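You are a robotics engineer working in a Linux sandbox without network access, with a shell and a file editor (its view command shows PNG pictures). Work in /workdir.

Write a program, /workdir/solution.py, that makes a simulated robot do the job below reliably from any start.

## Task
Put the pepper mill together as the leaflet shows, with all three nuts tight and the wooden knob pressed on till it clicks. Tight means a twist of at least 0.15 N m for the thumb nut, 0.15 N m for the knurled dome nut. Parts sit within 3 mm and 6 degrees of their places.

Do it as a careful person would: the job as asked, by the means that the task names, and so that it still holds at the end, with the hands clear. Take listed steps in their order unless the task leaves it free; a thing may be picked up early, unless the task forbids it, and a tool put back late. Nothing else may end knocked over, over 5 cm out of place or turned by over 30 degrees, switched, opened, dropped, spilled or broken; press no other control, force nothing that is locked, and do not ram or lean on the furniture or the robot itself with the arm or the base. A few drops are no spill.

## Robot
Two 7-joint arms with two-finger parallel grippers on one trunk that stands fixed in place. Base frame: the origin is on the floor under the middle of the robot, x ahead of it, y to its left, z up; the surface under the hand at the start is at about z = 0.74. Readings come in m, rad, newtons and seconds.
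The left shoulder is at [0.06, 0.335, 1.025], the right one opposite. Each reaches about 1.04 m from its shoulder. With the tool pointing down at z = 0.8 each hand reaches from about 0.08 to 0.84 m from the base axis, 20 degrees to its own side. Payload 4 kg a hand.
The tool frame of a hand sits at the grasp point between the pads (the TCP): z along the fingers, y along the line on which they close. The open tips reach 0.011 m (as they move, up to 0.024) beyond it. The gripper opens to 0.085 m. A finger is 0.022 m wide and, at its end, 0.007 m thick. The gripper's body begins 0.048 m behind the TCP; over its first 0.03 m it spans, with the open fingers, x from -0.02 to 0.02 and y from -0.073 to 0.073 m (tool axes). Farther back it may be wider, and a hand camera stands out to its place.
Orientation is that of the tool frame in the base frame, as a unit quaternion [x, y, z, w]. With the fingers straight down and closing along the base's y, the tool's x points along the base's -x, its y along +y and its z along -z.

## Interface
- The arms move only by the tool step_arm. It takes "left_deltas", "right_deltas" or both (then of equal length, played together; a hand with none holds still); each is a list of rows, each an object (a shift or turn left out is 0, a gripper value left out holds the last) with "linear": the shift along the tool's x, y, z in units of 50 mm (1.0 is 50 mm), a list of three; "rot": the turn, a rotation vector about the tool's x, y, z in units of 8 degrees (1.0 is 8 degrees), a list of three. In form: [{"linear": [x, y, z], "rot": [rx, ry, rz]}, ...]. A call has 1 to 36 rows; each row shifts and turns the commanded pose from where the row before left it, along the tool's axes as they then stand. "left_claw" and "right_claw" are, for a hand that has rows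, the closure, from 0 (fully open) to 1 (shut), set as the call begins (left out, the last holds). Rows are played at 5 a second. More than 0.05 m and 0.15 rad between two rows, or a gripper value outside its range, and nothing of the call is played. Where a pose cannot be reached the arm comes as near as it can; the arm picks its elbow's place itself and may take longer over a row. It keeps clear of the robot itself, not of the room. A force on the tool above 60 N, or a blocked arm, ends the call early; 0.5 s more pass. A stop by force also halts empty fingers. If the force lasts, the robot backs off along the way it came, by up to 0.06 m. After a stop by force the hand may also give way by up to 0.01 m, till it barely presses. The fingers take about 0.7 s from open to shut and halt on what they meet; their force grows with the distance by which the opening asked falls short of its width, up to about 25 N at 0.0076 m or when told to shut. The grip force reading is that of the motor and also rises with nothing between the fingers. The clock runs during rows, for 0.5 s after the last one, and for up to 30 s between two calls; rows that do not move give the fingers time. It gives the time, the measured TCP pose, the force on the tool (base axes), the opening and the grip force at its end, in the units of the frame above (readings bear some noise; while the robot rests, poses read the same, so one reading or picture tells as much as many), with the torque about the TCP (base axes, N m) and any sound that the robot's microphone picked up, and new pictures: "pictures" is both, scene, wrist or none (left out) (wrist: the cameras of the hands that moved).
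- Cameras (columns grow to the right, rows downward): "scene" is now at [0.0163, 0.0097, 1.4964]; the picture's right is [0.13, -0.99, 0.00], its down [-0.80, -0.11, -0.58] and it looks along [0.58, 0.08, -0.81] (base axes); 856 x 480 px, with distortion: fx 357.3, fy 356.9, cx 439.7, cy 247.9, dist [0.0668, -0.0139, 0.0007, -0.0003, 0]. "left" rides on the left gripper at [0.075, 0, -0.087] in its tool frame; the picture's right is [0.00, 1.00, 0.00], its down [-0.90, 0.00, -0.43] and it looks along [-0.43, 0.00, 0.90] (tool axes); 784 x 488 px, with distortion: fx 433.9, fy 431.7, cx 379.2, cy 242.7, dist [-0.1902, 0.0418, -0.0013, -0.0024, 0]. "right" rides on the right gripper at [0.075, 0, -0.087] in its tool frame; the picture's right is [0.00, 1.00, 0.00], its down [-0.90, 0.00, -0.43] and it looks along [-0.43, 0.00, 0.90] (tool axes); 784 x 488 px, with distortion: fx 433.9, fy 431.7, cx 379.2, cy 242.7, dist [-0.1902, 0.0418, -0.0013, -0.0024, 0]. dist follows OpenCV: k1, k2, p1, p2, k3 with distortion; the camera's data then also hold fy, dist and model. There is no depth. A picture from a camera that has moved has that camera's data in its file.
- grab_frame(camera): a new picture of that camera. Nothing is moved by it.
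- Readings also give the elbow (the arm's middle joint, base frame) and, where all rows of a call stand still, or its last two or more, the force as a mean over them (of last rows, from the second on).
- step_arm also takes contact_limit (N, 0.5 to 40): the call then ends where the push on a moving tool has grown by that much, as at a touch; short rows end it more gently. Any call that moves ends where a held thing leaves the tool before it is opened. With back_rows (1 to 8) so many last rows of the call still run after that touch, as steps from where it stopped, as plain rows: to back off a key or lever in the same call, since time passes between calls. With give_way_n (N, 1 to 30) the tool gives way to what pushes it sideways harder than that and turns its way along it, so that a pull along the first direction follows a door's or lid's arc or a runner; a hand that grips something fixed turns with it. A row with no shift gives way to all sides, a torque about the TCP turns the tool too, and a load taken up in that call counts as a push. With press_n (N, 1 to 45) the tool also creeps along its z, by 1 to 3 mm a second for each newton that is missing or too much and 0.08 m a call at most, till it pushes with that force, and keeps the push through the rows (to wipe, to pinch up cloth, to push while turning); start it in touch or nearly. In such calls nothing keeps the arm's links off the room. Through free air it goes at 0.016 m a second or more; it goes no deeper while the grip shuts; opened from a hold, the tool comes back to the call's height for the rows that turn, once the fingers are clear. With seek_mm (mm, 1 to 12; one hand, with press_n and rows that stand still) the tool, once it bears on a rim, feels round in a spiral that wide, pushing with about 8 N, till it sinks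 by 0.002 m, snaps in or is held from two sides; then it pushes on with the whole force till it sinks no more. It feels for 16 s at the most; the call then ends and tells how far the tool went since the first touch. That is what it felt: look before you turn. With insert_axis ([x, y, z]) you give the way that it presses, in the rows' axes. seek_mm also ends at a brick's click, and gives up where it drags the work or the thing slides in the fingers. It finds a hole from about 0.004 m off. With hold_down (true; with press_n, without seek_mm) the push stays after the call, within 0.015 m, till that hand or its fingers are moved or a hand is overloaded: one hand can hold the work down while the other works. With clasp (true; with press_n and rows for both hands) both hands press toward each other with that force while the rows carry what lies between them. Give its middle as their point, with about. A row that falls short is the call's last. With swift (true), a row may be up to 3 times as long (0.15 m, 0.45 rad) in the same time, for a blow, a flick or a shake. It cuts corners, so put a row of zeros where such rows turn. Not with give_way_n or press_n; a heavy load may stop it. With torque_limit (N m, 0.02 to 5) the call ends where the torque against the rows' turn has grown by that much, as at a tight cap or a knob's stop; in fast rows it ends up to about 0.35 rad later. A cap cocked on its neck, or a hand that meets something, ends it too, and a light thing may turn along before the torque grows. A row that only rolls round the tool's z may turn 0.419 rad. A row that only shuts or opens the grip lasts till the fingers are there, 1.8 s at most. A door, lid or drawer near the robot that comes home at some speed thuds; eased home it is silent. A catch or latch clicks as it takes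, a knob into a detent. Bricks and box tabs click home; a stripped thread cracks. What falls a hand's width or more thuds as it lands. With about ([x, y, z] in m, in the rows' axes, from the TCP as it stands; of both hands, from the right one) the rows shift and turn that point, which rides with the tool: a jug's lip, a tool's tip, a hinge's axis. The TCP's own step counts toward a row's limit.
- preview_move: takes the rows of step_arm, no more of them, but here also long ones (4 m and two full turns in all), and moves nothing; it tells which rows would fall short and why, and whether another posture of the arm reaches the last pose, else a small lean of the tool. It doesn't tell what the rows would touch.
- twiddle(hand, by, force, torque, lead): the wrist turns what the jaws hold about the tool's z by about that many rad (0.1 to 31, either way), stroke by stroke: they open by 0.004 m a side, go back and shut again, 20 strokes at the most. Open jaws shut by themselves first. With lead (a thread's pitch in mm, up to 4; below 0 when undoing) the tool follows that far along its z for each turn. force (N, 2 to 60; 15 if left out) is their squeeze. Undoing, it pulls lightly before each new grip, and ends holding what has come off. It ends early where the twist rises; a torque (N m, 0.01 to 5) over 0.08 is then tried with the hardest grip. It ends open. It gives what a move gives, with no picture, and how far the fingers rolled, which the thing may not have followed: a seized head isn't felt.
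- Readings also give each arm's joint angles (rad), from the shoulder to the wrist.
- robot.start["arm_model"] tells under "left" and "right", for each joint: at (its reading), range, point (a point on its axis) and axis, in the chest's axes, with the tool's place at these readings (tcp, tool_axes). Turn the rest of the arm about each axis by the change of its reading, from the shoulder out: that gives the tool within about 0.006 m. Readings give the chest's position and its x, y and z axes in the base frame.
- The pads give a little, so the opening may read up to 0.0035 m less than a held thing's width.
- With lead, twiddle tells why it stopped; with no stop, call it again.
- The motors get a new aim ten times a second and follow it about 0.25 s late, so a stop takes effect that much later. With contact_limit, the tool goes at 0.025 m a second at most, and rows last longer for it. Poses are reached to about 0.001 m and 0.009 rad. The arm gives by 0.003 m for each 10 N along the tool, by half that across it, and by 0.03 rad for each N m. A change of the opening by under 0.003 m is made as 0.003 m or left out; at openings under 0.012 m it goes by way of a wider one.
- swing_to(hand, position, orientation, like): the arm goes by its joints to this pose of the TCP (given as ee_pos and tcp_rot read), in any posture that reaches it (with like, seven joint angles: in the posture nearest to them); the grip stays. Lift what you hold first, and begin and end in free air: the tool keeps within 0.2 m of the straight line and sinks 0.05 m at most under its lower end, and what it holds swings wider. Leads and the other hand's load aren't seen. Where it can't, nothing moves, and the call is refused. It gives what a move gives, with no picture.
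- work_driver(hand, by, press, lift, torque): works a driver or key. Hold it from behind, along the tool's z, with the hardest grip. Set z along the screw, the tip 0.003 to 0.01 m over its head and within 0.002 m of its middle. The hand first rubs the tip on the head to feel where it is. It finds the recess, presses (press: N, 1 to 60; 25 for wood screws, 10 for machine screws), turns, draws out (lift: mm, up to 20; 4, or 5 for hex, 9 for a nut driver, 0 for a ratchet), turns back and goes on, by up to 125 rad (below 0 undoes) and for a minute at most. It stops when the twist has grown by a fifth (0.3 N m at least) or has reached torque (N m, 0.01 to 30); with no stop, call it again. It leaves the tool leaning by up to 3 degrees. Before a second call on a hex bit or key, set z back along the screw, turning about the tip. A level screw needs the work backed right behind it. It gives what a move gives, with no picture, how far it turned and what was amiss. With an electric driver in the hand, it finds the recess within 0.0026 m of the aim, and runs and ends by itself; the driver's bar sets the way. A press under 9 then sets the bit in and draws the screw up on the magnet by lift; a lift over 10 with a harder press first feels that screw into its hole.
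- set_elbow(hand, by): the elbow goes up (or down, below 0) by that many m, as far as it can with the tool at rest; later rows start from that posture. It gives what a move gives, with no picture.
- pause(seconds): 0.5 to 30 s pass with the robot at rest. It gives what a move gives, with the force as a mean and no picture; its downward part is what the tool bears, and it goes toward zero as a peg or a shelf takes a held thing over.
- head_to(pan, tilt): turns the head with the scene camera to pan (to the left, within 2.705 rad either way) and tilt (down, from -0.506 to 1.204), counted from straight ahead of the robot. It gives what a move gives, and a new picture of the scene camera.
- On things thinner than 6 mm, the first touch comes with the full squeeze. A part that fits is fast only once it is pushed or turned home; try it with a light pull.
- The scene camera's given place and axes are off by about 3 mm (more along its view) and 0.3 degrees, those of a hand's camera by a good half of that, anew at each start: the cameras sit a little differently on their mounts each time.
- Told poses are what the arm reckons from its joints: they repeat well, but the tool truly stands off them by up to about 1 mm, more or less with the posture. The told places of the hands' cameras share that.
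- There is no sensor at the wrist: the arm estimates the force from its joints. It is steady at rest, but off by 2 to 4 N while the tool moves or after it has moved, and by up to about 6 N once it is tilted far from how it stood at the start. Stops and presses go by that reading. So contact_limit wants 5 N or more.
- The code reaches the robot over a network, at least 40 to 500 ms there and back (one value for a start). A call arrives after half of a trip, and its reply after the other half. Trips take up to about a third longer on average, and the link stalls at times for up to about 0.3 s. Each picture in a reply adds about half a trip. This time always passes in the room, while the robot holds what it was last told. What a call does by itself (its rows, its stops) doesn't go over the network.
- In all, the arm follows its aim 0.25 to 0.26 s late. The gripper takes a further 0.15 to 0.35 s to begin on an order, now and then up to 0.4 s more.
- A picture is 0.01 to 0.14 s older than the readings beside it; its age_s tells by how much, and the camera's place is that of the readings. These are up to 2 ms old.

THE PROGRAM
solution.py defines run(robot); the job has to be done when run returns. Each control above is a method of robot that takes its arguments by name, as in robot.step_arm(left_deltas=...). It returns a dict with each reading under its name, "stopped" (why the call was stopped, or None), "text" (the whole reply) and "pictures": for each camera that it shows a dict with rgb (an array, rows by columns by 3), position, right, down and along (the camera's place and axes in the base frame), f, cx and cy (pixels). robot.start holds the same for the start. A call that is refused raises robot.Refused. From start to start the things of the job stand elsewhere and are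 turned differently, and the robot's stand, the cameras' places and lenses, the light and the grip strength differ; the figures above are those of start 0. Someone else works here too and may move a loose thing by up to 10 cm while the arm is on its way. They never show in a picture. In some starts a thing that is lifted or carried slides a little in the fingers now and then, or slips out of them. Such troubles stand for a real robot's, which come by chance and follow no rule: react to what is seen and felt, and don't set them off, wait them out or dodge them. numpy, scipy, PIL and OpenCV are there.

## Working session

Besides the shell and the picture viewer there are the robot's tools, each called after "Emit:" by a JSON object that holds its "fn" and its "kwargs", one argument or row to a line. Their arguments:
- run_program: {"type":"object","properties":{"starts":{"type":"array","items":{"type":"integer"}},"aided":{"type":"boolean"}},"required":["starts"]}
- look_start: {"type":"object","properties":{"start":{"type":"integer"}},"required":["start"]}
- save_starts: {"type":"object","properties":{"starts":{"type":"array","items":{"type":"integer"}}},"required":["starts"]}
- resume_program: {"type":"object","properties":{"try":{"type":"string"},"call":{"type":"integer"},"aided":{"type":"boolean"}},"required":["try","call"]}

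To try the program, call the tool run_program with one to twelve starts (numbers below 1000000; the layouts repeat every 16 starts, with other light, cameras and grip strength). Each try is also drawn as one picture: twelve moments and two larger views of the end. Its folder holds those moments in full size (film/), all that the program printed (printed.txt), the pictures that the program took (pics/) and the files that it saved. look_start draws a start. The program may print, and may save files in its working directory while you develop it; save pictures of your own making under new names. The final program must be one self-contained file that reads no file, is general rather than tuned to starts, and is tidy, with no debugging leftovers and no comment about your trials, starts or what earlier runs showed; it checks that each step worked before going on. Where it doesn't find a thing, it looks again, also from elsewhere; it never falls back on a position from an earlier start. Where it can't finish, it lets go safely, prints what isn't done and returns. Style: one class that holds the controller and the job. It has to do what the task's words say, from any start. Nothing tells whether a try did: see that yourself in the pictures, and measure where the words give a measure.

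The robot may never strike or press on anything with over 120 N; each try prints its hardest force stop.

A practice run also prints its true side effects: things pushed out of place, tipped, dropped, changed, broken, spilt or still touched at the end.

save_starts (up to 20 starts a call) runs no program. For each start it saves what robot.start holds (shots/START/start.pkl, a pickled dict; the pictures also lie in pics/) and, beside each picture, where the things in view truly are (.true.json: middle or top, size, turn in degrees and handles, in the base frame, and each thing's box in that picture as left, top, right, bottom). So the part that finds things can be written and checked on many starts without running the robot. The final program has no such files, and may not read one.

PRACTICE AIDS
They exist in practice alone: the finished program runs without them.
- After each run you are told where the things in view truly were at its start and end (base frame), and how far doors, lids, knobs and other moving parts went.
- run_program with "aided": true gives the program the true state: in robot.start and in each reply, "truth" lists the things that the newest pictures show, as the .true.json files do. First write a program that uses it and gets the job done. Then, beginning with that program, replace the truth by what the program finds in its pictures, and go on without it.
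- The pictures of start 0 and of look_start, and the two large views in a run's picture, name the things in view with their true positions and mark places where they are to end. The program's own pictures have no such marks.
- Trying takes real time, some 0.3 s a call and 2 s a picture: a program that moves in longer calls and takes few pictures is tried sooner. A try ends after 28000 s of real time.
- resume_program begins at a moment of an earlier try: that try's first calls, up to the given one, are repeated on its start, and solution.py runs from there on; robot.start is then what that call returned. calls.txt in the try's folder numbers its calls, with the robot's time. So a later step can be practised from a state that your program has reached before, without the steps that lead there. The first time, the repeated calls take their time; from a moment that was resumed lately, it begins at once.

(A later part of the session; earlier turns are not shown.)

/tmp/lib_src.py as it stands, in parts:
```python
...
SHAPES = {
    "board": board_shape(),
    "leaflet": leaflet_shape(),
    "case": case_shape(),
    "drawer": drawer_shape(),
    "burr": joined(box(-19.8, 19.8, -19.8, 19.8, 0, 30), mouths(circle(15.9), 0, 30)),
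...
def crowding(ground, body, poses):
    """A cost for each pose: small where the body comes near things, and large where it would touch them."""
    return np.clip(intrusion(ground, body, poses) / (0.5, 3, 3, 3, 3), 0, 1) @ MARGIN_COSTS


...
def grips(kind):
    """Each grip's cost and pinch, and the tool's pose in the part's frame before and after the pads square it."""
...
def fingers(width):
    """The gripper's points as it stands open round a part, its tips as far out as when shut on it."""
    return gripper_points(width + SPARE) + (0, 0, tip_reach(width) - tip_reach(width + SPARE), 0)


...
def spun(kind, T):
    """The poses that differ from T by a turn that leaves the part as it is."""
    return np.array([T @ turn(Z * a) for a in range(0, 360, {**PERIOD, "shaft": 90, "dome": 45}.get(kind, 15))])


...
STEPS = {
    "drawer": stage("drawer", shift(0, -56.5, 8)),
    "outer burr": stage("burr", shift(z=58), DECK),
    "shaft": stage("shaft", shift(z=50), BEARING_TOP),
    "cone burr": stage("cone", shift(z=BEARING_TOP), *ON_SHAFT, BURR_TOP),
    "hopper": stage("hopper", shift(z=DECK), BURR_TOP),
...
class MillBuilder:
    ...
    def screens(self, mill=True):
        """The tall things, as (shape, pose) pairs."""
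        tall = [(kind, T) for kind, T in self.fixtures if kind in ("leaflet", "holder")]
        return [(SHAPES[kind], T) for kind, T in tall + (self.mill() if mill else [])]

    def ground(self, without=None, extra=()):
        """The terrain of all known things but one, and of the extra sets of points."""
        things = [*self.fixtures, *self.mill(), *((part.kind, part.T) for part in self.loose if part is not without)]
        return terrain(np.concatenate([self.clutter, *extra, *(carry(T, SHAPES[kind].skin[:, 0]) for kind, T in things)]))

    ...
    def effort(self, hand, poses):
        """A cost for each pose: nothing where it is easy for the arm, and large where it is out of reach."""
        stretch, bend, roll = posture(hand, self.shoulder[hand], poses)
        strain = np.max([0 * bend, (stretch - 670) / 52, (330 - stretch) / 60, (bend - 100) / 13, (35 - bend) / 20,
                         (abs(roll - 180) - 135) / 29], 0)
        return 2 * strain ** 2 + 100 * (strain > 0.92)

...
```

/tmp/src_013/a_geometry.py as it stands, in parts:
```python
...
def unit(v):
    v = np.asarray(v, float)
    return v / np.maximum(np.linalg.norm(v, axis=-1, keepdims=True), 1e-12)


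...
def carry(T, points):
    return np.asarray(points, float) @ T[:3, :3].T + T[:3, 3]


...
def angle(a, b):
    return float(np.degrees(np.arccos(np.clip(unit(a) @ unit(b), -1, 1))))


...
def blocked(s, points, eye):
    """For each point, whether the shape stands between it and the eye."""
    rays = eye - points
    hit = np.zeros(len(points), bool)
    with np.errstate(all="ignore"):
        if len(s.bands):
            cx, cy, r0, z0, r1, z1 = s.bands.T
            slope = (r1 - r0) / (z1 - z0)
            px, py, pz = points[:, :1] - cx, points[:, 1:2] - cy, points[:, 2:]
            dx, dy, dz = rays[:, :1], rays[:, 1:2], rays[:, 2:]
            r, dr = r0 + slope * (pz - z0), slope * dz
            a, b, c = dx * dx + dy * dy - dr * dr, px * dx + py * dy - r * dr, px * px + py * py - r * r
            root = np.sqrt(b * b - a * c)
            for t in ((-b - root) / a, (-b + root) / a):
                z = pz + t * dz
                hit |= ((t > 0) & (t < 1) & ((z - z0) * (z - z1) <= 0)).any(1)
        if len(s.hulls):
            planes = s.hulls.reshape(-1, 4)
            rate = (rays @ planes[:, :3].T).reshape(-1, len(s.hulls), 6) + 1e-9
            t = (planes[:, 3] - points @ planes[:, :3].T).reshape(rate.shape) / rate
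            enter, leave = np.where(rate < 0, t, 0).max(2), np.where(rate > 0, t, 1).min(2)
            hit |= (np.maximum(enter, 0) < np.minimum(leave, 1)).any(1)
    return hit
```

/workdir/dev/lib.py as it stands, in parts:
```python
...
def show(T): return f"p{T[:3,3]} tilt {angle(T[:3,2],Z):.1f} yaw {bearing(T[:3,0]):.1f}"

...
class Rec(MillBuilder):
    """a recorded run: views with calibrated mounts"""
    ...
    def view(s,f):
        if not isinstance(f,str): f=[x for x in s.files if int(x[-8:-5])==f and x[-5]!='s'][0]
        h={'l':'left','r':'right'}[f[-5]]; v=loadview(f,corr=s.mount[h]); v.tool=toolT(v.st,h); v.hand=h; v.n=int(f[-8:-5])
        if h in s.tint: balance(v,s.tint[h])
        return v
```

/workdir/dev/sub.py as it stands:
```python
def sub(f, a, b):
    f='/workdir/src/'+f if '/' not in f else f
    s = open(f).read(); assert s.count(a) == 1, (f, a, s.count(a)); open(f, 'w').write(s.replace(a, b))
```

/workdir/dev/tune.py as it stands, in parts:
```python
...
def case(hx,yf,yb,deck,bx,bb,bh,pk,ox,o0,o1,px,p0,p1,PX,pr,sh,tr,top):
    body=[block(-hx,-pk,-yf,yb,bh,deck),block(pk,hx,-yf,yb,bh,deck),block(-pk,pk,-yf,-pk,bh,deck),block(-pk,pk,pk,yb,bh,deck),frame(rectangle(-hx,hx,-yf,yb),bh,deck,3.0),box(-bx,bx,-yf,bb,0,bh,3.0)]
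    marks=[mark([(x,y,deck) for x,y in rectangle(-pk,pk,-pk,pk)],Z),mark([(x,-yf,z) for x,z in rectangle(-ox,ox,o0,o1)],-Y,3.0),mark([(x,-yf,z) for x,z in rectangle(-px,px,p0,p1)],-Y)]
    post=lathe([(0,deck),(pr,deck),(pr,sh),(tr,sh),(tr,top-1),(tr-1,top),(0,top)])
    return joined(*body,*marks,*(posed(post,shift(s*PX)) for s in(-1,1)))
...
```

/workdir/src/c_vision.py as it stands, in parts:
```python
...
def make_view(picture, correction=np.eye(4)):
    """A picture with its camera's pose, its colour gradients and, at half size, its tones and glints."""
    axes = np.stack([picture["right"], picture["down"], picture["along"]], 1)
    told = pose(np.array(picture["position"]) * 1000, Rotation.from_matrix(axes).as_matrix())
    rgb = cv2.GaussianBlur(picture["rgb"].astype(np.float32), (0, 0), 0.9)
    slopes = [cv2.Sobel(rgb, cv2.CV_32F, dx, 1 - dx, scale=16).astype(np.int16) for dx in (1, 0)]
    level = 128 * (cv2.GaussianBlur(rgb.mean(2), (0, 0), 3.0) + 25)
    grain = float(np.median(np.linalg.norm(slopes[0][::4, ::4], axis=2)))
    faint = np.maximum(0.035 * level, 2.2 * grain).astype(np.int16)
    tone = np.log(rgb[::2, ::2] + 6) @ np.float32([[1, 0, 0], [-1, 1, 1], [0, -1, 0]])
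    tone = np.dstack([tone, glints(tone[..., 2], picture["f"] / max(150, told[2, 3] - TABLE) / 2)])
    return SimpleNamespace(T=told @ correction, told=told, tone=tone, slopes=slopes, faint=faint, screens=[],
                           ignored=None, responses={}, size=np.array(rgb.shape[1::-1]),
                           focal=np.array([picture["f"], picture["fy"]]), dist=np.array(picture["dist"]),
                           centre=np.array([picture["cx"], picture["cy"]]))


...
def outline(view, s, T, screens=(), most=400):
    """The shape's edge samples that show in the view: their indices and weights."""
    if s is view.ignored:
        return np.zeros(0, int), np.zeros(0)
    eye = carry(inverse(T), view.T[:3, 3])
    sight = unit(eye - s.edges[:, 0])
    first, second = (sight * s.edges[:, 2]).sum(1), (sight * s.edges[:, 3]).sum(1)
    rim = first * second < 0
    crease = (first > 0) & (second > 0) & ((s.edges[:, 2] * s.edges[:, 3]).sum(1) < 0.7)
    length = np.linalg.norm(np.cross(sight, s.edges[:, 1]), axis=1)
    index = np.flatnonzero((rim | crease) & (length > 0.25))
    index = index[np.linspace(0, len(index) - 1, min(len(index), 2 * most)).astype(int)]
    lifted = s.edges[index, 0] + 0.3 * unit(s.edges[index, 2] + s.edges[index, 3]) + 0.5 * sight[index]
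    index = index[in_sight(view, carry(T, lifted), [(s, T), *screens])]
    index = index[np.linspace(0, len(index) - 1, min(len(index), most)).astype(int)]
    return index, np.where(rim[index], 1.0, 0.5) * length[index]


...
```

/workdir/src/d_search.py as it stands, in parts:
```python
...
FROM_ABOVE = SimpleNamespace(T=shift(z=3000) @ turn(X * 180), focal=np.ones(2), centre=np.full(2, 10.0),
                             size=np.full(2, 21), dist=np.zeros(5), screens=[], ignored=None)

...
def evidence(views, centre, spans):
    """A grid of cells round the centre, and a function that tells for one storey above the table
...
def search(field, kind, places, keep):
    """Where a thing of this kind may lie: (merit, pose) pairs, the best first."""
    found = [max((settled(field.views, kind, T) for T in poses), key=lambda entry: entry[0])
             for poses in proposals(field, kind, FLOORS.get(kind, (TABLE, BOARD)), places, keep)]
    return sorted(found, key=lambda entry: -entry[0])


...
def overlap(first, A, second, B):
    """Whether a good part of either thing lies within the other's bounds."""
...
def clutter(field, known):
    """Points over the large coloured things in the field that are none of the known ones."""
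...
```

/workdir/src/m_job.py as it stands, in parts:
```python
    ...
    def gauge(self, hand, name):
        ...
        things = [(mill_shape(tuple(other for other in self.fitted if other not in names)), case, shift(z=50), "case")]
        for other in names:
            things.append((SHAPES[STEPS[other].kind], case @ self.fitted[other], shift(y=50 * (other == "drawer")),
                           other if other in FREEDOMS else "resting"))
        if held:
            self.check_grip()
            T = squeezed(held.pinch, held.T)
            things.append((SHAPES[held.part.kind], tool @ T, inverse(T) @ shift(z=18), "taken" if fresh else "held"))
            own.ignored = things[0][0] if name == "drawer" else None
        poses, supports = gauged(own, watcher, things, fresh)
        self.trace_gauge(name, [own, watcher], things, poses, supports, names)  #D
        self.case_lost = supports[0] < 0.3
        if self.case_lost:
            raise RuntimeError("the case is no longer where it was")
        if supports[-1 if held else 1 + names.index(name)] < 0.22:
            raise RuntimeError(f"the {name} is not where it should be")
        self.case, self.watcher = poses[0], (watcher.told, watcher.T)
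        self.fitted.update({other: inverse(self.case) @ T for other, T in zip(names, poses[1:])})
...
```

```bash
cd /workdir; cat > /tmp/e.py <<'E'
from sub import sub
sub('a_geometry.py','''    """For each point, whether the shape stands between it and the eye."""
    rays = eye - points
''','''    """For each point, whether the shape stands between it and the eye, and not right at the eye."""
    rays = eye - points - 20 * unit(eye - points)
''')
sub('c_vision.py','''    if s is view.ignored:
        return np.zeros(0, int), np.zeros(0)
''','')
sub('c_vision.py','''                           ignored=None, responses={}, size''','''                           responses={}, size''')
sub('d_search.py',''', screens=[], ignored=None)''',''', screens=[])''')
sub('m_job.py','''            own.ignored = things[0][0] if name == "drawer" else None
''','')
E
dev/py /tmp/e.py; sed -i "/IGN/d" dev/seq.py; cat > /tmp/t.py <<'E'
from lib import *
import lib
def load(run,ck):
    r=Rec(run); vars(r).update(pickle.load(open(f'{r.d}/ck_{ck:03d}.pkl','rb'))); r.where=lambda k,T:f"{carry(T,SHAPES[k].middle).round()} T{angle(T[:3,2],Z):.0f}"; r.told=show; r.say=print; return r
r=load('014_start5',262); print('clutter',len(r.clutter), r.clutter.min(0) if len(r.clutter) else 0, r.clutter.max(0) if len(r.clutter) else 0)
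p=[p for p in r.loose if p.kind=='nut' and p.T[0,3]>700][0]; print(show(p.T),[(q.kind,q.T[:3,3].round()) for q in r.loose], show(r.case))
g=r.ground(p); body=fingers(24.2)
for gr in grips('nut')[:40]:
    P=spun('nut',p.T)@gr.T; E=spun('nut',r.case@STEPS['left thumb nut'].seat)@gr.squared
    if abs(gr.T[0,3])<3: print(f'{gr.cost:.2f}',gr.T[:3,3],'here',crowding(g,body,P).min().round(2),'there',crowding(g,body,E).min().round(2),'eff',r.effort('right',P).min().round(2),(r.effort('right',P)+crowding(g,body,P)).min().round(2))
r=load('014_start3',74); print([(k,T[:3,3].round()) for k,T in r.fixtures]); vs=[r.view(n) for n in (31,33)]
for v in vs: v.screens+=r.screens()
for sc,T in search(evidence(vs,(525,377),(130,130)),'drawer',3,3): print(sc,show(T),[(k) for k,P in [*r.fixtures,*((q.kind,q.T) for q in r.loose)] if k not in('board','leaflet') and overlap('drawer',T,k,P)])
E
dev/py /tmp/t.py | cut -c1-260 | head -24
```

```text
clutter 5552 [ 497.5 -530.   790. ] [ 980.  -402.5  790. ]
p[714.95  -2.08 740.93] tilt 0.0 yaw 0.0 [('bush', array([ 582., -278.,  748.])), ('collar', array([ 625., -250.,  748.])), ('crank', array([ 686., -205.,  756.])), ('nut', array([715.,  -2., 741.])), ('knob', array([ 594., -103.,  742.])), ('dome', array([ 64
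0.02 [ 0.    0.   26.19] here 0.1 there 0.1 eff 103.54 103.64
0.03 [ 0.    0.   24.69] here 0.1 there 0.27 eff 103.53 103.63
0.15 [ 0.    0.   27.69] here 0.1 there 0.1 eff 103.55 103.65
0.44 [ 1.56  0.   26.65] here 0.0 there 0.28 eff 0.0 3.7
0.44 [-1.56  0.   26.65] here 0.1 there 0.28 eff 0.01 53.71
0.44 [ 0.    0.   29.19] here 0.1 there 0.1 eff 103.56 103.66
0.45 [ 1.56  0.   25.15] here 51.53 there 0.83 eff 0.0 53.7
0.45 [-1.56  0.   25.15] here 51.59 there 0.83 eff 0.01 53.71
0.64 [ 1.56  0.   28.15] here 0.0 there 0.1 eff 0.0 3.7
0.64 [-1.56  0.   28.15] here 0.1 there 0.1 eff 0.01 53.71
0.73 [ 0.    0.   30.69] here 0.1 there 0.1 eff 103.58 103.68
[('leaflet', array([727.,  31., 745.])), ('board', array([559., 336., 740.])), ('board', array([ 594., -300.,  740.])), ('holder', array([664., 272., 748.])), ('peg', array([557., 258., 748.])), ('rib', array([ 657., -266.,  748.])), ('rib', array([ 657., -330
0.6893566913075814 p[540.94 366.16 747.49] tilt 0.0 yaw -164.4 ['peg']
0.08775110954053528 p[541.19 403.35 738.93] tilt 0.0 yaw 105.3 []
0.045654237567078024 p[618.17 429.21 749.22] tilt 0.0 yaw 103.1 ['hopper']
```

```bash
cd /workdir; wc -l src/*; cat src/a_geometry.py src/b_parts.py
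```

```text
   258 src/a_geometry.py
   219 src/b_parts.py
   206 src/c_vision.py
   311 src/d_search.py
   202 src/e_plan.py
   221 src/k_control.py
   278 src/l_find.py
   435 src/m_job.py
     2 src/z_run.py
  2132 total
"""Assembles the pepper mill with two arms, guided by the hand cameras and by touch.

Lengths are in mm and angles in degrees; a pose is a 4x4 matrix in the base frame.
"""
from functools import lru_cache
from itertools import product
from types import SimpleNamespace

import cv2
import numpy as np
from scipy.spatial import cKDTree
from scipy.spatial.transform import Rotation

X, Y, Z = np.eye(3)


# ---------------------------------------------------------------- poses

def unit(v):
    v = np.asarray(v, float)
    return v / np.maximum(np.linalg.norm(v, axis=-1, keepdims=True), 1e-12)


def norm(v):
    return float(np.linalg.norm(v))


def pose(position=(0, 0, 0), rotation=None):
    T = np.eye(4)
    T[:3, 3] = position
    if rotation is not None:
        T[:3, :3] = rotation
    return T


def shift(x=0.0, y=0.0, z=0.0):
    return pose((x, y, z))


def turn(vector):
    """The pose that turns by a rotation vector."""
    return pose(rotation=cv2.Rodrigues(np.radians(np.asarray(vector, float)))[0])


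def turn_vector(T):
    return np.degrees(Rotation.from_matrix(T[:3, :3]).as_rotvec())


def inverse(T):
    return np.linalg.inv(T)


def carry(T, points):
    return np.asarray(points, float) @ T[:3, :3].T + T[:3, 3]


def placed(T, position):
    return pose(position, T[:3, :3])


def moved(T, by):
    return placed(T, T[:3, 3] + by)


def angle(a, b):
    return float(np.degrees(np.arccos(np.clip(unit(a) @ unit(b), -1, 1))))


def bearing(v):
    return float(np.degrees(np.arctan2(v[1], v[0])))


def heading(degrees):
    return np.array([np.cos(np.radians(degrees)), np.sin(np.radians(degrees)), 0.0])


def wrapped(degrees, period=360.0):
    return (degrees + period / 2) % period - period / 2


def about(F, T):
    """The motion T, given in the frame F, as a motion in the base frame."""
    return F @ T @ inverse(F)


def levelled(T, z):
    """T set upright at the height z."""
    return shift(*T[:2, 3], z) @ turn(Z * bearing(T[:3, 0]))


def swing(a, b):
    """The shortest turn that takes direction a to direction b."""
    axis = np.cross(a, b)
    return turn(unit(axis if norm(axis) > 1e-9 else X) * angle(a, b))


def pointing_down(yaw, pitch=0.0):
    """A tool whose camera faces the bearing yaw, its fingers raised that way by pitch."""
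    return turn(Z * yaw) @ turn(-Y * pitch) @ np.diag([-1.0, 1.0, -1.0, 1.0])


# ---------------------------------------------------------------- shapes

def shape(edges=(), skin=(), bands=(), hulls=()):
    """Edge samples (place, direction, both faces' normals), skin samples (place, normal)
    and what blocks the sight: bands of revolution and convex hulls."""
    def stack(rows, *size):
        return np.concatenate([np.zeros((0, *size))] + [np.reshape(r, (-1, *size)) for r in rows])
    edges, skin = stack(edges, 4, 3), stack(skin, 2, 3)
    points = np.concatenate([edges[:, 0], skin[:, 0]])
    return SimpleNamespace(edges=edges, skin=skin, bands=stack(bands, 6), hulls=stack(hulls, 6, 4),
                           middle=(points.min(0) + points.max(0)) / 2)


def joined(*shapes):
    return shape(*([getattr(s, key) for s in shapes] for key in ("edges", "skin", "bands", "hulls")))


def posed(s, T):
    """The shape in another frame; one with bands may only be shifted and turned about z."""
    R, p = T[:3, :3], T[:3, 3]
    edges, skin, hulls = s.edges @ R.T, s.skin @ R.T, s.hulls.copy()
    edges[:, 0] += p
    skin[:, 0] += p
    hulls[..., :3] = s.hulls[..., :3] @ R.T
    hulls[..., 3] += hulls[..., :3] @ p
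    bands = s.bands + [0, 0, 0, p[2], 0, p[2]]
    bands[:, :2] = s.bands[:, :2] @ R[:2, :2].T + p[:2]
    return shape([edges], [skin], [bands], [hulls])


def bundle(*columns):
    return np.stack(np.broadcast_arrays(*columns), -2)


def steps(length, pitch):
    count = max(1, int(round(length / pitch)))
    return ((np.arange(count) + 0.5) / count)[:, None]


def spokes(count):
    a = 2 * np.pi * steps(count, 1)[:, 0]
    radial = np.stack([np.cos(a), np.sin(a), 0 * a], -1)
    return radial, np.cross(Z, radial)


def line(a, b, first, second, pitch=2.0):
    a, b = np.array(a, float), np.array(b, float)
    return bundle(a + steps(norm(b - a), pitch) * (b - a), unit(b - a), first, second)


def lathe(section, pitch=1.5):
    """A body of revolution about z from its closed counter-clockwise (r, z) section."""
    ends = np.array(section, float)
    runs = np.roll(ends, -1, 0) - ends
    normals = unit(runs[:, ::-1] * [1, -1])
    edges, skin, bands = [], [], []
    for i, ((r, z), (dr, dz), (nr, nz)) in enumerate(zip(ends, runs, normals)):
        if r == 0 and dr == 0:
            continue
        bands.append([0, 0, r, z, r + dr, z + (dz or 0.02)])
        if r > 0:
            out, along = spokes(max(12, round(2 * np.pi * r / pitch)))
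            before = normals[i - 1]
            edges.append(bundle(r * out + z * Z, along, nr * out + nz * Z, before[0] * out + before[1] * Z))
        out, along = spokes(36)
        for t in steps(np.hypot(dr, dz), pitch)[:, 0]:
            if dz:
                faces = [nr * unit(out + side * np.tan(np.pi / 36) * along) + nz * Z for side in (1, -1)]
                edges.append(bundle((r + t * dr) * out + (z + t * dz) * Z, unit(dr * out + dz * Z), *faces))
            ring, _ = spokes(max(4, round(2 * np.pi * (r + t * dr) / pitch)))
            skin.append(bundle((r + t * dr) * ring + (z + t * dz) * Z, nr * ring + nz * Z))
    return shape(edges, skin, bands)


def rod(radius, z0, z1):
    return lathe([(0, z0), (radius, z0), (radius, z1), (0, z1)])


def tube(inner, outer, z0, z1):
    return lathe([(inner, z0), (outer, z0), (outer, z1), (inner, z1)])


def block(x0, x1, y0, y1, z0, z1, pitch=2.5):
    """A box that hides things and has a skin, but no edges."""
    low, high = np.array([x0, y0, z0], float), np.array([x1, y1, z1], float)
    skin = []
    for k in range(3):
        for level, sign in ((low[k], -1), (high[k], 1)):
            spans = [[level] if j == k else np.linspace(low[j], high[j], 2 + int((high[j] - low[j]) / pitch))
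                     for j in range(3)]
            skin.append(bundle(np.stack(np.meshgrid(*spans), -1).reshape(-1, 3), sign * np.eye(3)[k]))
    planes = np.c_[np.r_[np.eye(3), -np.eye(3)], np.r_[high, -low]]
    return shape(skin=skin, hulls=[planes])


def frame(corners, z0, z1, pitch=2.0):
    """The edges of an upright prism with counter-clockwise corners."""
    corners = np.c_[np.array(corners, float), np.zeros(len(corners))]
    nexts = np.roll(corners, -1, 0)
    out = unit(np.cross(nexts - corners, Z))
    edges = []
    for i, (a, b) in enumerate(zip(corners, nexts)):
        edges += [line(a + z1 * Z, b + z1 * Z, Z, out[i], pitch), line(a + z0 * Z, b + z0 * Z, -Z, out[i], pitch),
                  line(a + z0 * Z, a + z1 * Z, out[i - 1], out[i], pitch)]
    return shape(edges)


def rectangle(x0, x1, y0, y1):
    return [(x0, y0), (x1, y0), (x1, y1), (x0, y1)]


def box(x0, x1, y0, y1, z0, z1, pitch=2.0):
    return joined(block(x0, x1, y0, y1, z0, z1), frame(rectangle(x0, x1, y0, y1), z0, z1, pitch))


def mark(corners, normal, pitch=2.0):
    """A closed line on a face: the mouth of a hole or the border of a label."""
    corners = np.array(corners, float)
    return shape([line(a, b, normal, unit(normal + 2 * unit(np.cross(normal, b - a))), pitch)
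                  for a, b in zip(corners, np.roll(corners, -1, 0))])


def mouths(corners, z0, z1, pitch=1.5):
    """Both ends of a hole through a plate."""
    return joined(*(mark([(x, y, z) for x, y in corners], normal, pitch) for z, normal in ((z0, -Z), (z1, Z))))


def circle(radius, x=0.0):
    count = max(12, round(4 * radius))
    return spokes(count)[0][:, :2] * radius / np.cos(np.pi / count) + (x, 0)


def blocked(s, points, eye):
    """For each point, whether the shape stands between it and the eye, and not right at the eye."""
    rays = eye - points - 20 * unit(eye - points)
    hit = np.zeros(len(points), bool)
    with np.errstate(all="ignore"):
        if len(s.bands):
            cx, cy, r0, z0, r1, z1 = s.bands.T
            slope = (r1 - r0) / (z1 - z0)
            px, py, pz = points[:, :1] - cx, points[:, 1:2] - cy, points[:, 2:]
            dx, dy, dz = rays[:, :1], rays[:, 1:2], rays[:, 2:]
            r, dr = r0 + slope * (pz - z0), slope * dz
            a, b, c = dx * dx + dy * dy - dr * dr, px * dx + py * dy - r * dr, px * px + py * py - r * r
            root = np.sqrt(b * b - a * c)
            for t in ((-b - root) / a, (-b + root) / a):
                z = pz + t * dz
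                hit |= ((t > 0) & (t < 1) & ((z - z0) * (z - z1) <= 0)).any(1)
        if len(s.hulls):
            planes = s.hulls.reshape(-1, 4)
            rate = (rays @ planes[:, :3].T).reshape(-1, len(s.hulls), 6) + 1e-9
            t = (planes[:, 3] - points @ planes[:, :3].T).reshape(rate.shape) / rate
            enter, leave = np.where(rate < 0, t, 0).max(2), np.where(rate > 0, t, 1).min(2)
            hit |= (np.maximum(enter, 0) < np.minimum(leave, 1)).any(1)
    return hit


# ---------------------------------------------------------------- the gripper

def tip_reach(gap):
    """How far the finger tips stand beyond the TCP at this opening."""
    return np.sqrt(57.15 ** 2 - (gap / 2 - 4.9) ** 2) - 32.0


def link(a, b, half_width, half_thickness):
    """A bar between two (y, z) points of the tool frame."""
    run = np.subtract(b, a)
    bar = block(-half_width, half_width, -half_thickness, norm(run) + half_thickness,
                -half_thickness, half_thickness, 5.0)
    return posed(bar, shift(0, *a) @ turn(X * bearing(run)))


@lru_cache(maxsize=None)
def gripper_at(gap):
    half, tip = gap / 2, tip_reach(gap)
    finger = joined(block(-11, 11, half, half + 7.6, tip - 38, tip),
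                    block(-11, 11, half + 7.6, half + 14, tip - 38, tip - 5.5, 4.0),
                    block(-15, 15, half, half + 18, tip - 57, tip - 35, 5.0),
                    block(-14, 14, half + 18, half + 33, tip - 57, tip - 42, 5.0),
                    link((half + 8, tip - 61), (13, -82), 19.5, 7.5),
                    link((half + 26, tip - 50), (62, -68 - gap / 5), 13.5, 7.5))
    return joined(finger, posed(finger, turn(Z * 180)),
                  block(-15, 15, -42, 42, -100, -48, 6.0), block(-39, 39, -39, 39, -330, -100, 12.0),
                  block(-56, -30, -18, 18, -121, -81, 7.0), block(60, 98, -20, 20, -118, -92, 7.0),
                  block(35, 86, -49, 49, -169, -142, 9.0), block(82, 98, -20, 20, -92, -90, 7.0))


def gripper(gap):
    return gripper_at(round(float(gap) * 2) / 2)


def thinned(points, sizes):
    """One point of each voxel: the one that sticks out most, forward and sideways."""
    order = np.argsort(-points[:, 2] - np.hypot(*points.T[:2]))
    voxels = np.floor(points / np.reshape(sizes, (-1, 1)))[order]
    return points[order[np.unique(voxels, axis=0, return_index=True)[1]]]


@lru_cache(maxsize=None)
def gripper_points(gap):
    """Points of the gripper, each with the headroom that it should keep: the tips need the least."""
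    points = gripper(gap).skin[:, 0]
    behind = tip_reach(gap) - points[:, 2]
    points = np.r_[thinned(points[behind < 20], 4), thinned(points[behind >= 20], 9)]
    return np.c_[points, np.minimum(8, 0.6 + 0.2 * (tip_reach(gap) - points[:, 2]))]


def pad_edges(gap):
    """The lines of the finger pads that the hand's own camera sees sharply."""
    half, tip = gap / 2, tip_reach(gap)
    runs = [((11, half + 1.6, tip - 35), (11, half + 1.6, tip - 6), 1.5),
            ((11, half + 6.7, tip - 33), (11, half + 6.7, tip - 6), 1.5),
            ((11, half + 2.5, tip - 3.2), (11, half + 6, tip - 3.2), 0.45),
            ((-10.7, half, tip - 35), (-10.7, half, tip - 5), 1.5),
            ((-7, half, tip), (7, half, tip), 1.2)]
    return shape([line(np.multiply(a, (1, side, 1)), np.multiply(b, (1, side, 1)), unit(X - Z), unit(Z - X), pitch)
                  for a, b, pitch in runs for side in (1, -1)])


# ---------------------------------------------------------------- the arms

HANDS = ("left", "right")
SIDE = {"left": 1, "right": -1}
OTHER = {"left": "right", "right": "left"}
CAMERA, SIGHT, SIGHT_ANGLE = np.array([75.0, 0, -87]), unit([-0.43, 0, 0.903]), 25.5
UPPER_ARM, FOREARM, WRIST_TO_TCP = 421.0, 314.4, 309.5


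def posture(hand, shoulder, poses):
    """With the elbow up: the wrist's distance from the shoulder, its bend and its roll (0 to 360)."""
    poses = np.asarray(poses)
    arm = poses[..., :3, 3] - WRIST_TO_TCP * poses[..., :3, 2] - shoulder
    stretch, way = np.linalg.norm(arm, axis=-1, keepdims=True), unit(arm)
    along = np.clip((stretch ** 2 + UPPER_ARM ** 2 - FOREARM ** 2) / (2 * stretch), 0, UPPER_ARM)
    elbow = along * way + np.sqrt(UPPER_ARM ** 2 - along ** 2) * unit(Z - way[..., 2:] * way)
    x, y, z = np.einsum("...i,...ij->j...", unit(arm - elbow), poses[..., :3, :3])
    return stretch[..., 0], np.degrees(np.arccos(np.clip(z, -1, 1))), -SIDE[hand] * np.degrees(np.arctan2(y, -x)) % 360


def eye_pose(target, distance, yaw, tilt):
    """The tool's pose at which its camera looks at the target toward yaw, tilt degrees off straight down."""
    R = pointing_down(yaw, tilt - SIGHT_ANGLE)
    return placed(R, target - carry(R, CAMERA + distance * SIGHT))


def lean_and_yaw(T):
    """A tool's orientation as a lean (rotation vector) from pointing down at some yaw."""
    lean = swing(-Z, T[:3, 2])
    return turn_vector(lean), bearing(-(inverse(lean) @ T)[:3, 0])


# ---------------------------------------------------------------- the mill's parts

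TABLE, BOARD, RIBS = 740.0, 748.0, 756.0
DECK, SHOULDER, POST_TOP, POST_X = 75.0, 115.0, 134.8, 50.0
CRANK_ARM = 78.0


def case_shape():
    """Its x points to the right of someone who faces the drawer's opening."""
    wall, pocket = 59.7, 20.55
    body = [block(-wall, -pocket, -wall, wall, 7, DECK), block(pocket, wall, -wall, wall, 7, DECK),
            block(-pocket, pocket, -wall, -pocket, 7, DECK), block(-pocket, pocket, pocket, wall, 7, DECK),
            frame(rectangle(-wall, wall, -wall, wall), 7.7, DECK, 3.0), box(-69.5, 69.5, -wall, 69.6, 0.9, 6.7, 3.0)]
    marks = [mark([(x, y, DECK) for x, y in rectangle(-pocket, pocket, -pocket, pocket)], Z),
             mark([(x, -wall, z) for x, z in rectangle(-52.5, 52.5, 7.7, 44.1)], -Y, 3.0),
             mark([(x, -wall, z) for x, z in rectangle(-25.1, 25.1, 46.4, 62.2)], -Y)]
    post = lathe([(0, DECK), (5.3, DECK), (5.3, SHOULDER), (3, SHOULDER), (3, POST_TOP - 1), (2, POST_TOP),
                  (0, POST_TOP)])
    return joined(*body, *marks, tube(5.6, 9, 56, 64), *(posed(post, shift(side * POST_X)) for side in (-1, 1)))


def drawer_shape():
    """Its origin is under the middle of its front face, and y points into the case."""
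    walls = [block(-49.7, -46, 6, 106.8, 0, 30.7), block(46, 49.7, 6, 106.8, 0, 30.7),
             block(-49.7, 49.7, 103.2, 106.8, 0, 30.7), block(-49.7, 49.7, 6, 106.8, 0, 3),
             box(-50.8, 50.8, 0, 6.3, 0, 34, 3.0), block(-6, 6, -18, -10, 11, 23)]
    rims = [frame(rectangle(-49.7, 49.7, 6.3, 106.8), 0.3, 30.7, 3.0),
            mark([(x, y, 30.7) for x, y in rectangle(-46, 46, 5, 103.2)], Z, 3.0),
            *(mark([(side * 49.7, y, 3.4) for y in (7, 106)], side * X, 6.0) for side in (-1, 1))]
    knob = lathe([(0, 0), (3.6, 0), (3.6, 7.5), (7.3, 11.5), (7.3, 17), (6.3, 18), (0, 18)])
    knob = posed(shape([knob.edges]), shift(z=17) @ turn(X * 90))
    return joined(*walls, *rims, knob)


def crank_shape():
    """Its origin is under the square hole."""
    side = [(-11, 7.5), (-9.8, 9.8), (-7, 11), (9, 11), (80, 7.4), (84, 5.4), (86, 2)]
    return joined(frame([(x, -y) for x, y in side] + side[::-1], 0, 7.8), block(-10, 30, -10, 10, 0, 7.8),
                  block(30, 84, -7.2, 7.2, 0, 7.8), mouths(rectangle(-4, 4, -4, 4), 0, 7.8),
                  posed(rod(3, 7.8, 26), shift(CRANK_ARM)))


def dome_shape():
    lobes = [radius * heading(45 * k + offset)[:2] for k in range(8)
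             for radius, offset in ((12.4, -3), (12.4, 3), (11.1, 22.5))]
    core = lathe([(3, 0), (10.9, 0), (10.9, 12), (3, 12)])
    cap = lathe([(0, 12), (10.3, 12), (9.2, 15.2), (6.8, 17.4), (3.6, 18.6), (0, 19)])
    return joined(frame(lobes, 0, 12, 1.8), shape(skin=[core.skin], bands=[core.bands]), cap)


def shaft_shape():
    """Its long sides have few edge samples, since only its ends tell how high it stands."""
    stem = rod(4.95, 0, 89.4)
    sides = abs(stem.edges[:, 1, 2]) > 0.5
    edges = stem.edges[~sides | (stem.edges[:, 0, 2] % 4.5 < 1.5)]
    return joined(shape([edges], [stem.skin], [stem.bands]), box(-3.5, 3.5, -3.5, 3.5, 89.4, 97.3, 1.5),
                  lathe([(0, 97.3), (3, 97.3), (3, 107.7), (2, 108.7), (0, 108.7)]))


def board_shape():
    corners = [turn(Z * quarter)[:2, :2] @ ((106, 106) + 14 * heading(a)[:2])
               for quarter in (0, 90, 180, 270) for a in (0, 30, 60, 90)]
    return joined(frame(corners, 0, 8, 6.0), block(-119, 119, -119, 119, 0, 8, 4.0))


def leaflet_shape():
    """A sheet that leans back; its origin is the middle of its foot, and y points behind it."""
    sheet = joined(frame(rectangle(-210, 210, 0, 297), -0.5, 0, 5.0), block(-210, 210, 0, 297, -0.5, 0, 4.0))
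    return posed(sheet, turn(X * 60))


SHAPES = {
    "board": board_shape(),
    "leaflet": leaflet_shape(),
    "case": case_shape(),
    "drawer": drawer_shape(),
    "burr": joined(box(-19.8, 19.8, -19.8, 19.8, 0, 30), mouths(circle(15.9), 0, 30)),
    "shaft": shaft_shape(),
    "cone": lathe([(5.4, 0), (13.4, 0), (13.4, 3), (8.8, 20), (8.8, 42), (5.4, 42)]),
    "hopper": lathe([(29.1, 0), (31.5, 0), (31.5, 12.5), (42.4, 40), (40.3, 40), (29.1, 12.5)], 2.5),
    "bridge": joined(box(-63, 63, -11.95, 11.95, 0, 7.8), mouths(circle(8.1), 0, 7.8),
                     *(mouths(circle(3.5, side * POST_X), 0, 7.8) for side in (-1, 1))),
    "nut": lathe([(3.4, 0), (7.2, 0), (7.2, 4), (12.2, 4), (12.2, 13.7), (3.4, 13.7)]),
    "bush": lathe([(5.45, 0), (7.5, 0), (7.5, 8.2), (11.5, 8.2), (11.5, 16.6), (5.45, 16.6)]),
    "collar": tube(5.45, 17, 0, 7.6),
    "crank": crank_shape(),
    "dome": dome_shape(),
    "knob": lathe([(3, 0), (9.2, 0), (9.2, 18), (12.6, 19.6), (14.6, 22.5), (15.1, 26), (14.6, 29.3), (12.2, 32.2),
                   (7, 33.7), (0, 34), (0, 18), (3, 18)]),
    "holder": tube(6.2, 14, 0, 30),
    "peg": rod(4.5, 0, 12),
    "rib": block(-4, 4, -45, 45, 0, 8),
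}

# What is fixed on the board that holds the shaft, and on the one that bears the bridge.
HOLDER_PLACE, PEG_PLACE, RIB_PLACES = shift(90, 86, 8), shift(75, -22, 8), (shift(-34, 63, 8), shift(30, 63, 8))

# Colours as log ratios (red/green, green/blue, brightness) to the table top's, and their spreads.
PAINTS = {
    "wood": ((0.14, 0.0, -0.6), (0.09, 0.14, 0.35)),
    "copper": ((0.5, 0.38, -1.0), (0.16, 0.18, 0.5)),
    "brass": ((0.07, 0.58, -0.25), (0.11, 0.2, 0.55)),
    "black": ((-0.16, -0.26, -1.0), (0.08, 0.11, 0.35)),
    "iron": ((-0.14, -0.23, -0.55), (0.08, 0.11, 0.35)),
    "steel": ((-0.13, -0.22, -0.12), (0.07, 0.11, 0.33)),
    "white": ((-0.16, -0.25, 0.32), (0.05, 0.07, 0.35)),
}
PAINT_OF = {"board": "white", "leaflet": "white", "case": "wood", "drawer": "wood", "knob": "wood",
            "hopper": "copper", "nut": "brass", "bush": "brass", "bridge": "black", "crank": "black",
            "burr": "iron", "cone": "iron", "shaft": "steel", "collar": "steel", "dome": "steel"}

# The turn about its z after which a part that is not round looks the same.
PERIOD = {"board": 90, "leaflet": 360, "case": 360, "drawer": 360, "crank": 360, "bridge": 180, "burr": 90}

# The tilts at which things may come to rest.
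TILTS = {"board": (0,), "leaflet": (0,), "case": (0,), "drawer": (0,), "bridge": (0,), "crank": (0,),
         "burr": (0, 90), "shaft": (0, 90), "collar": (0, 20), "hopper": (0, 15, 75, 180)}
ANY_TILT = (0, 22, 45, 70, 93, 180)

# The things that face the robot: their least yaw, and the span from there.
YAWS = {"case": (-150, 120), "leaflet": (-110, 40)}
FLOORS = {"board": (TABLE,), "leaflet": (TABLE,), "case": (TABLE,),
          "bridge": (TABLE, BOARD, RIBS), "crank": (TABLE, BOARD, RIBS)}
```

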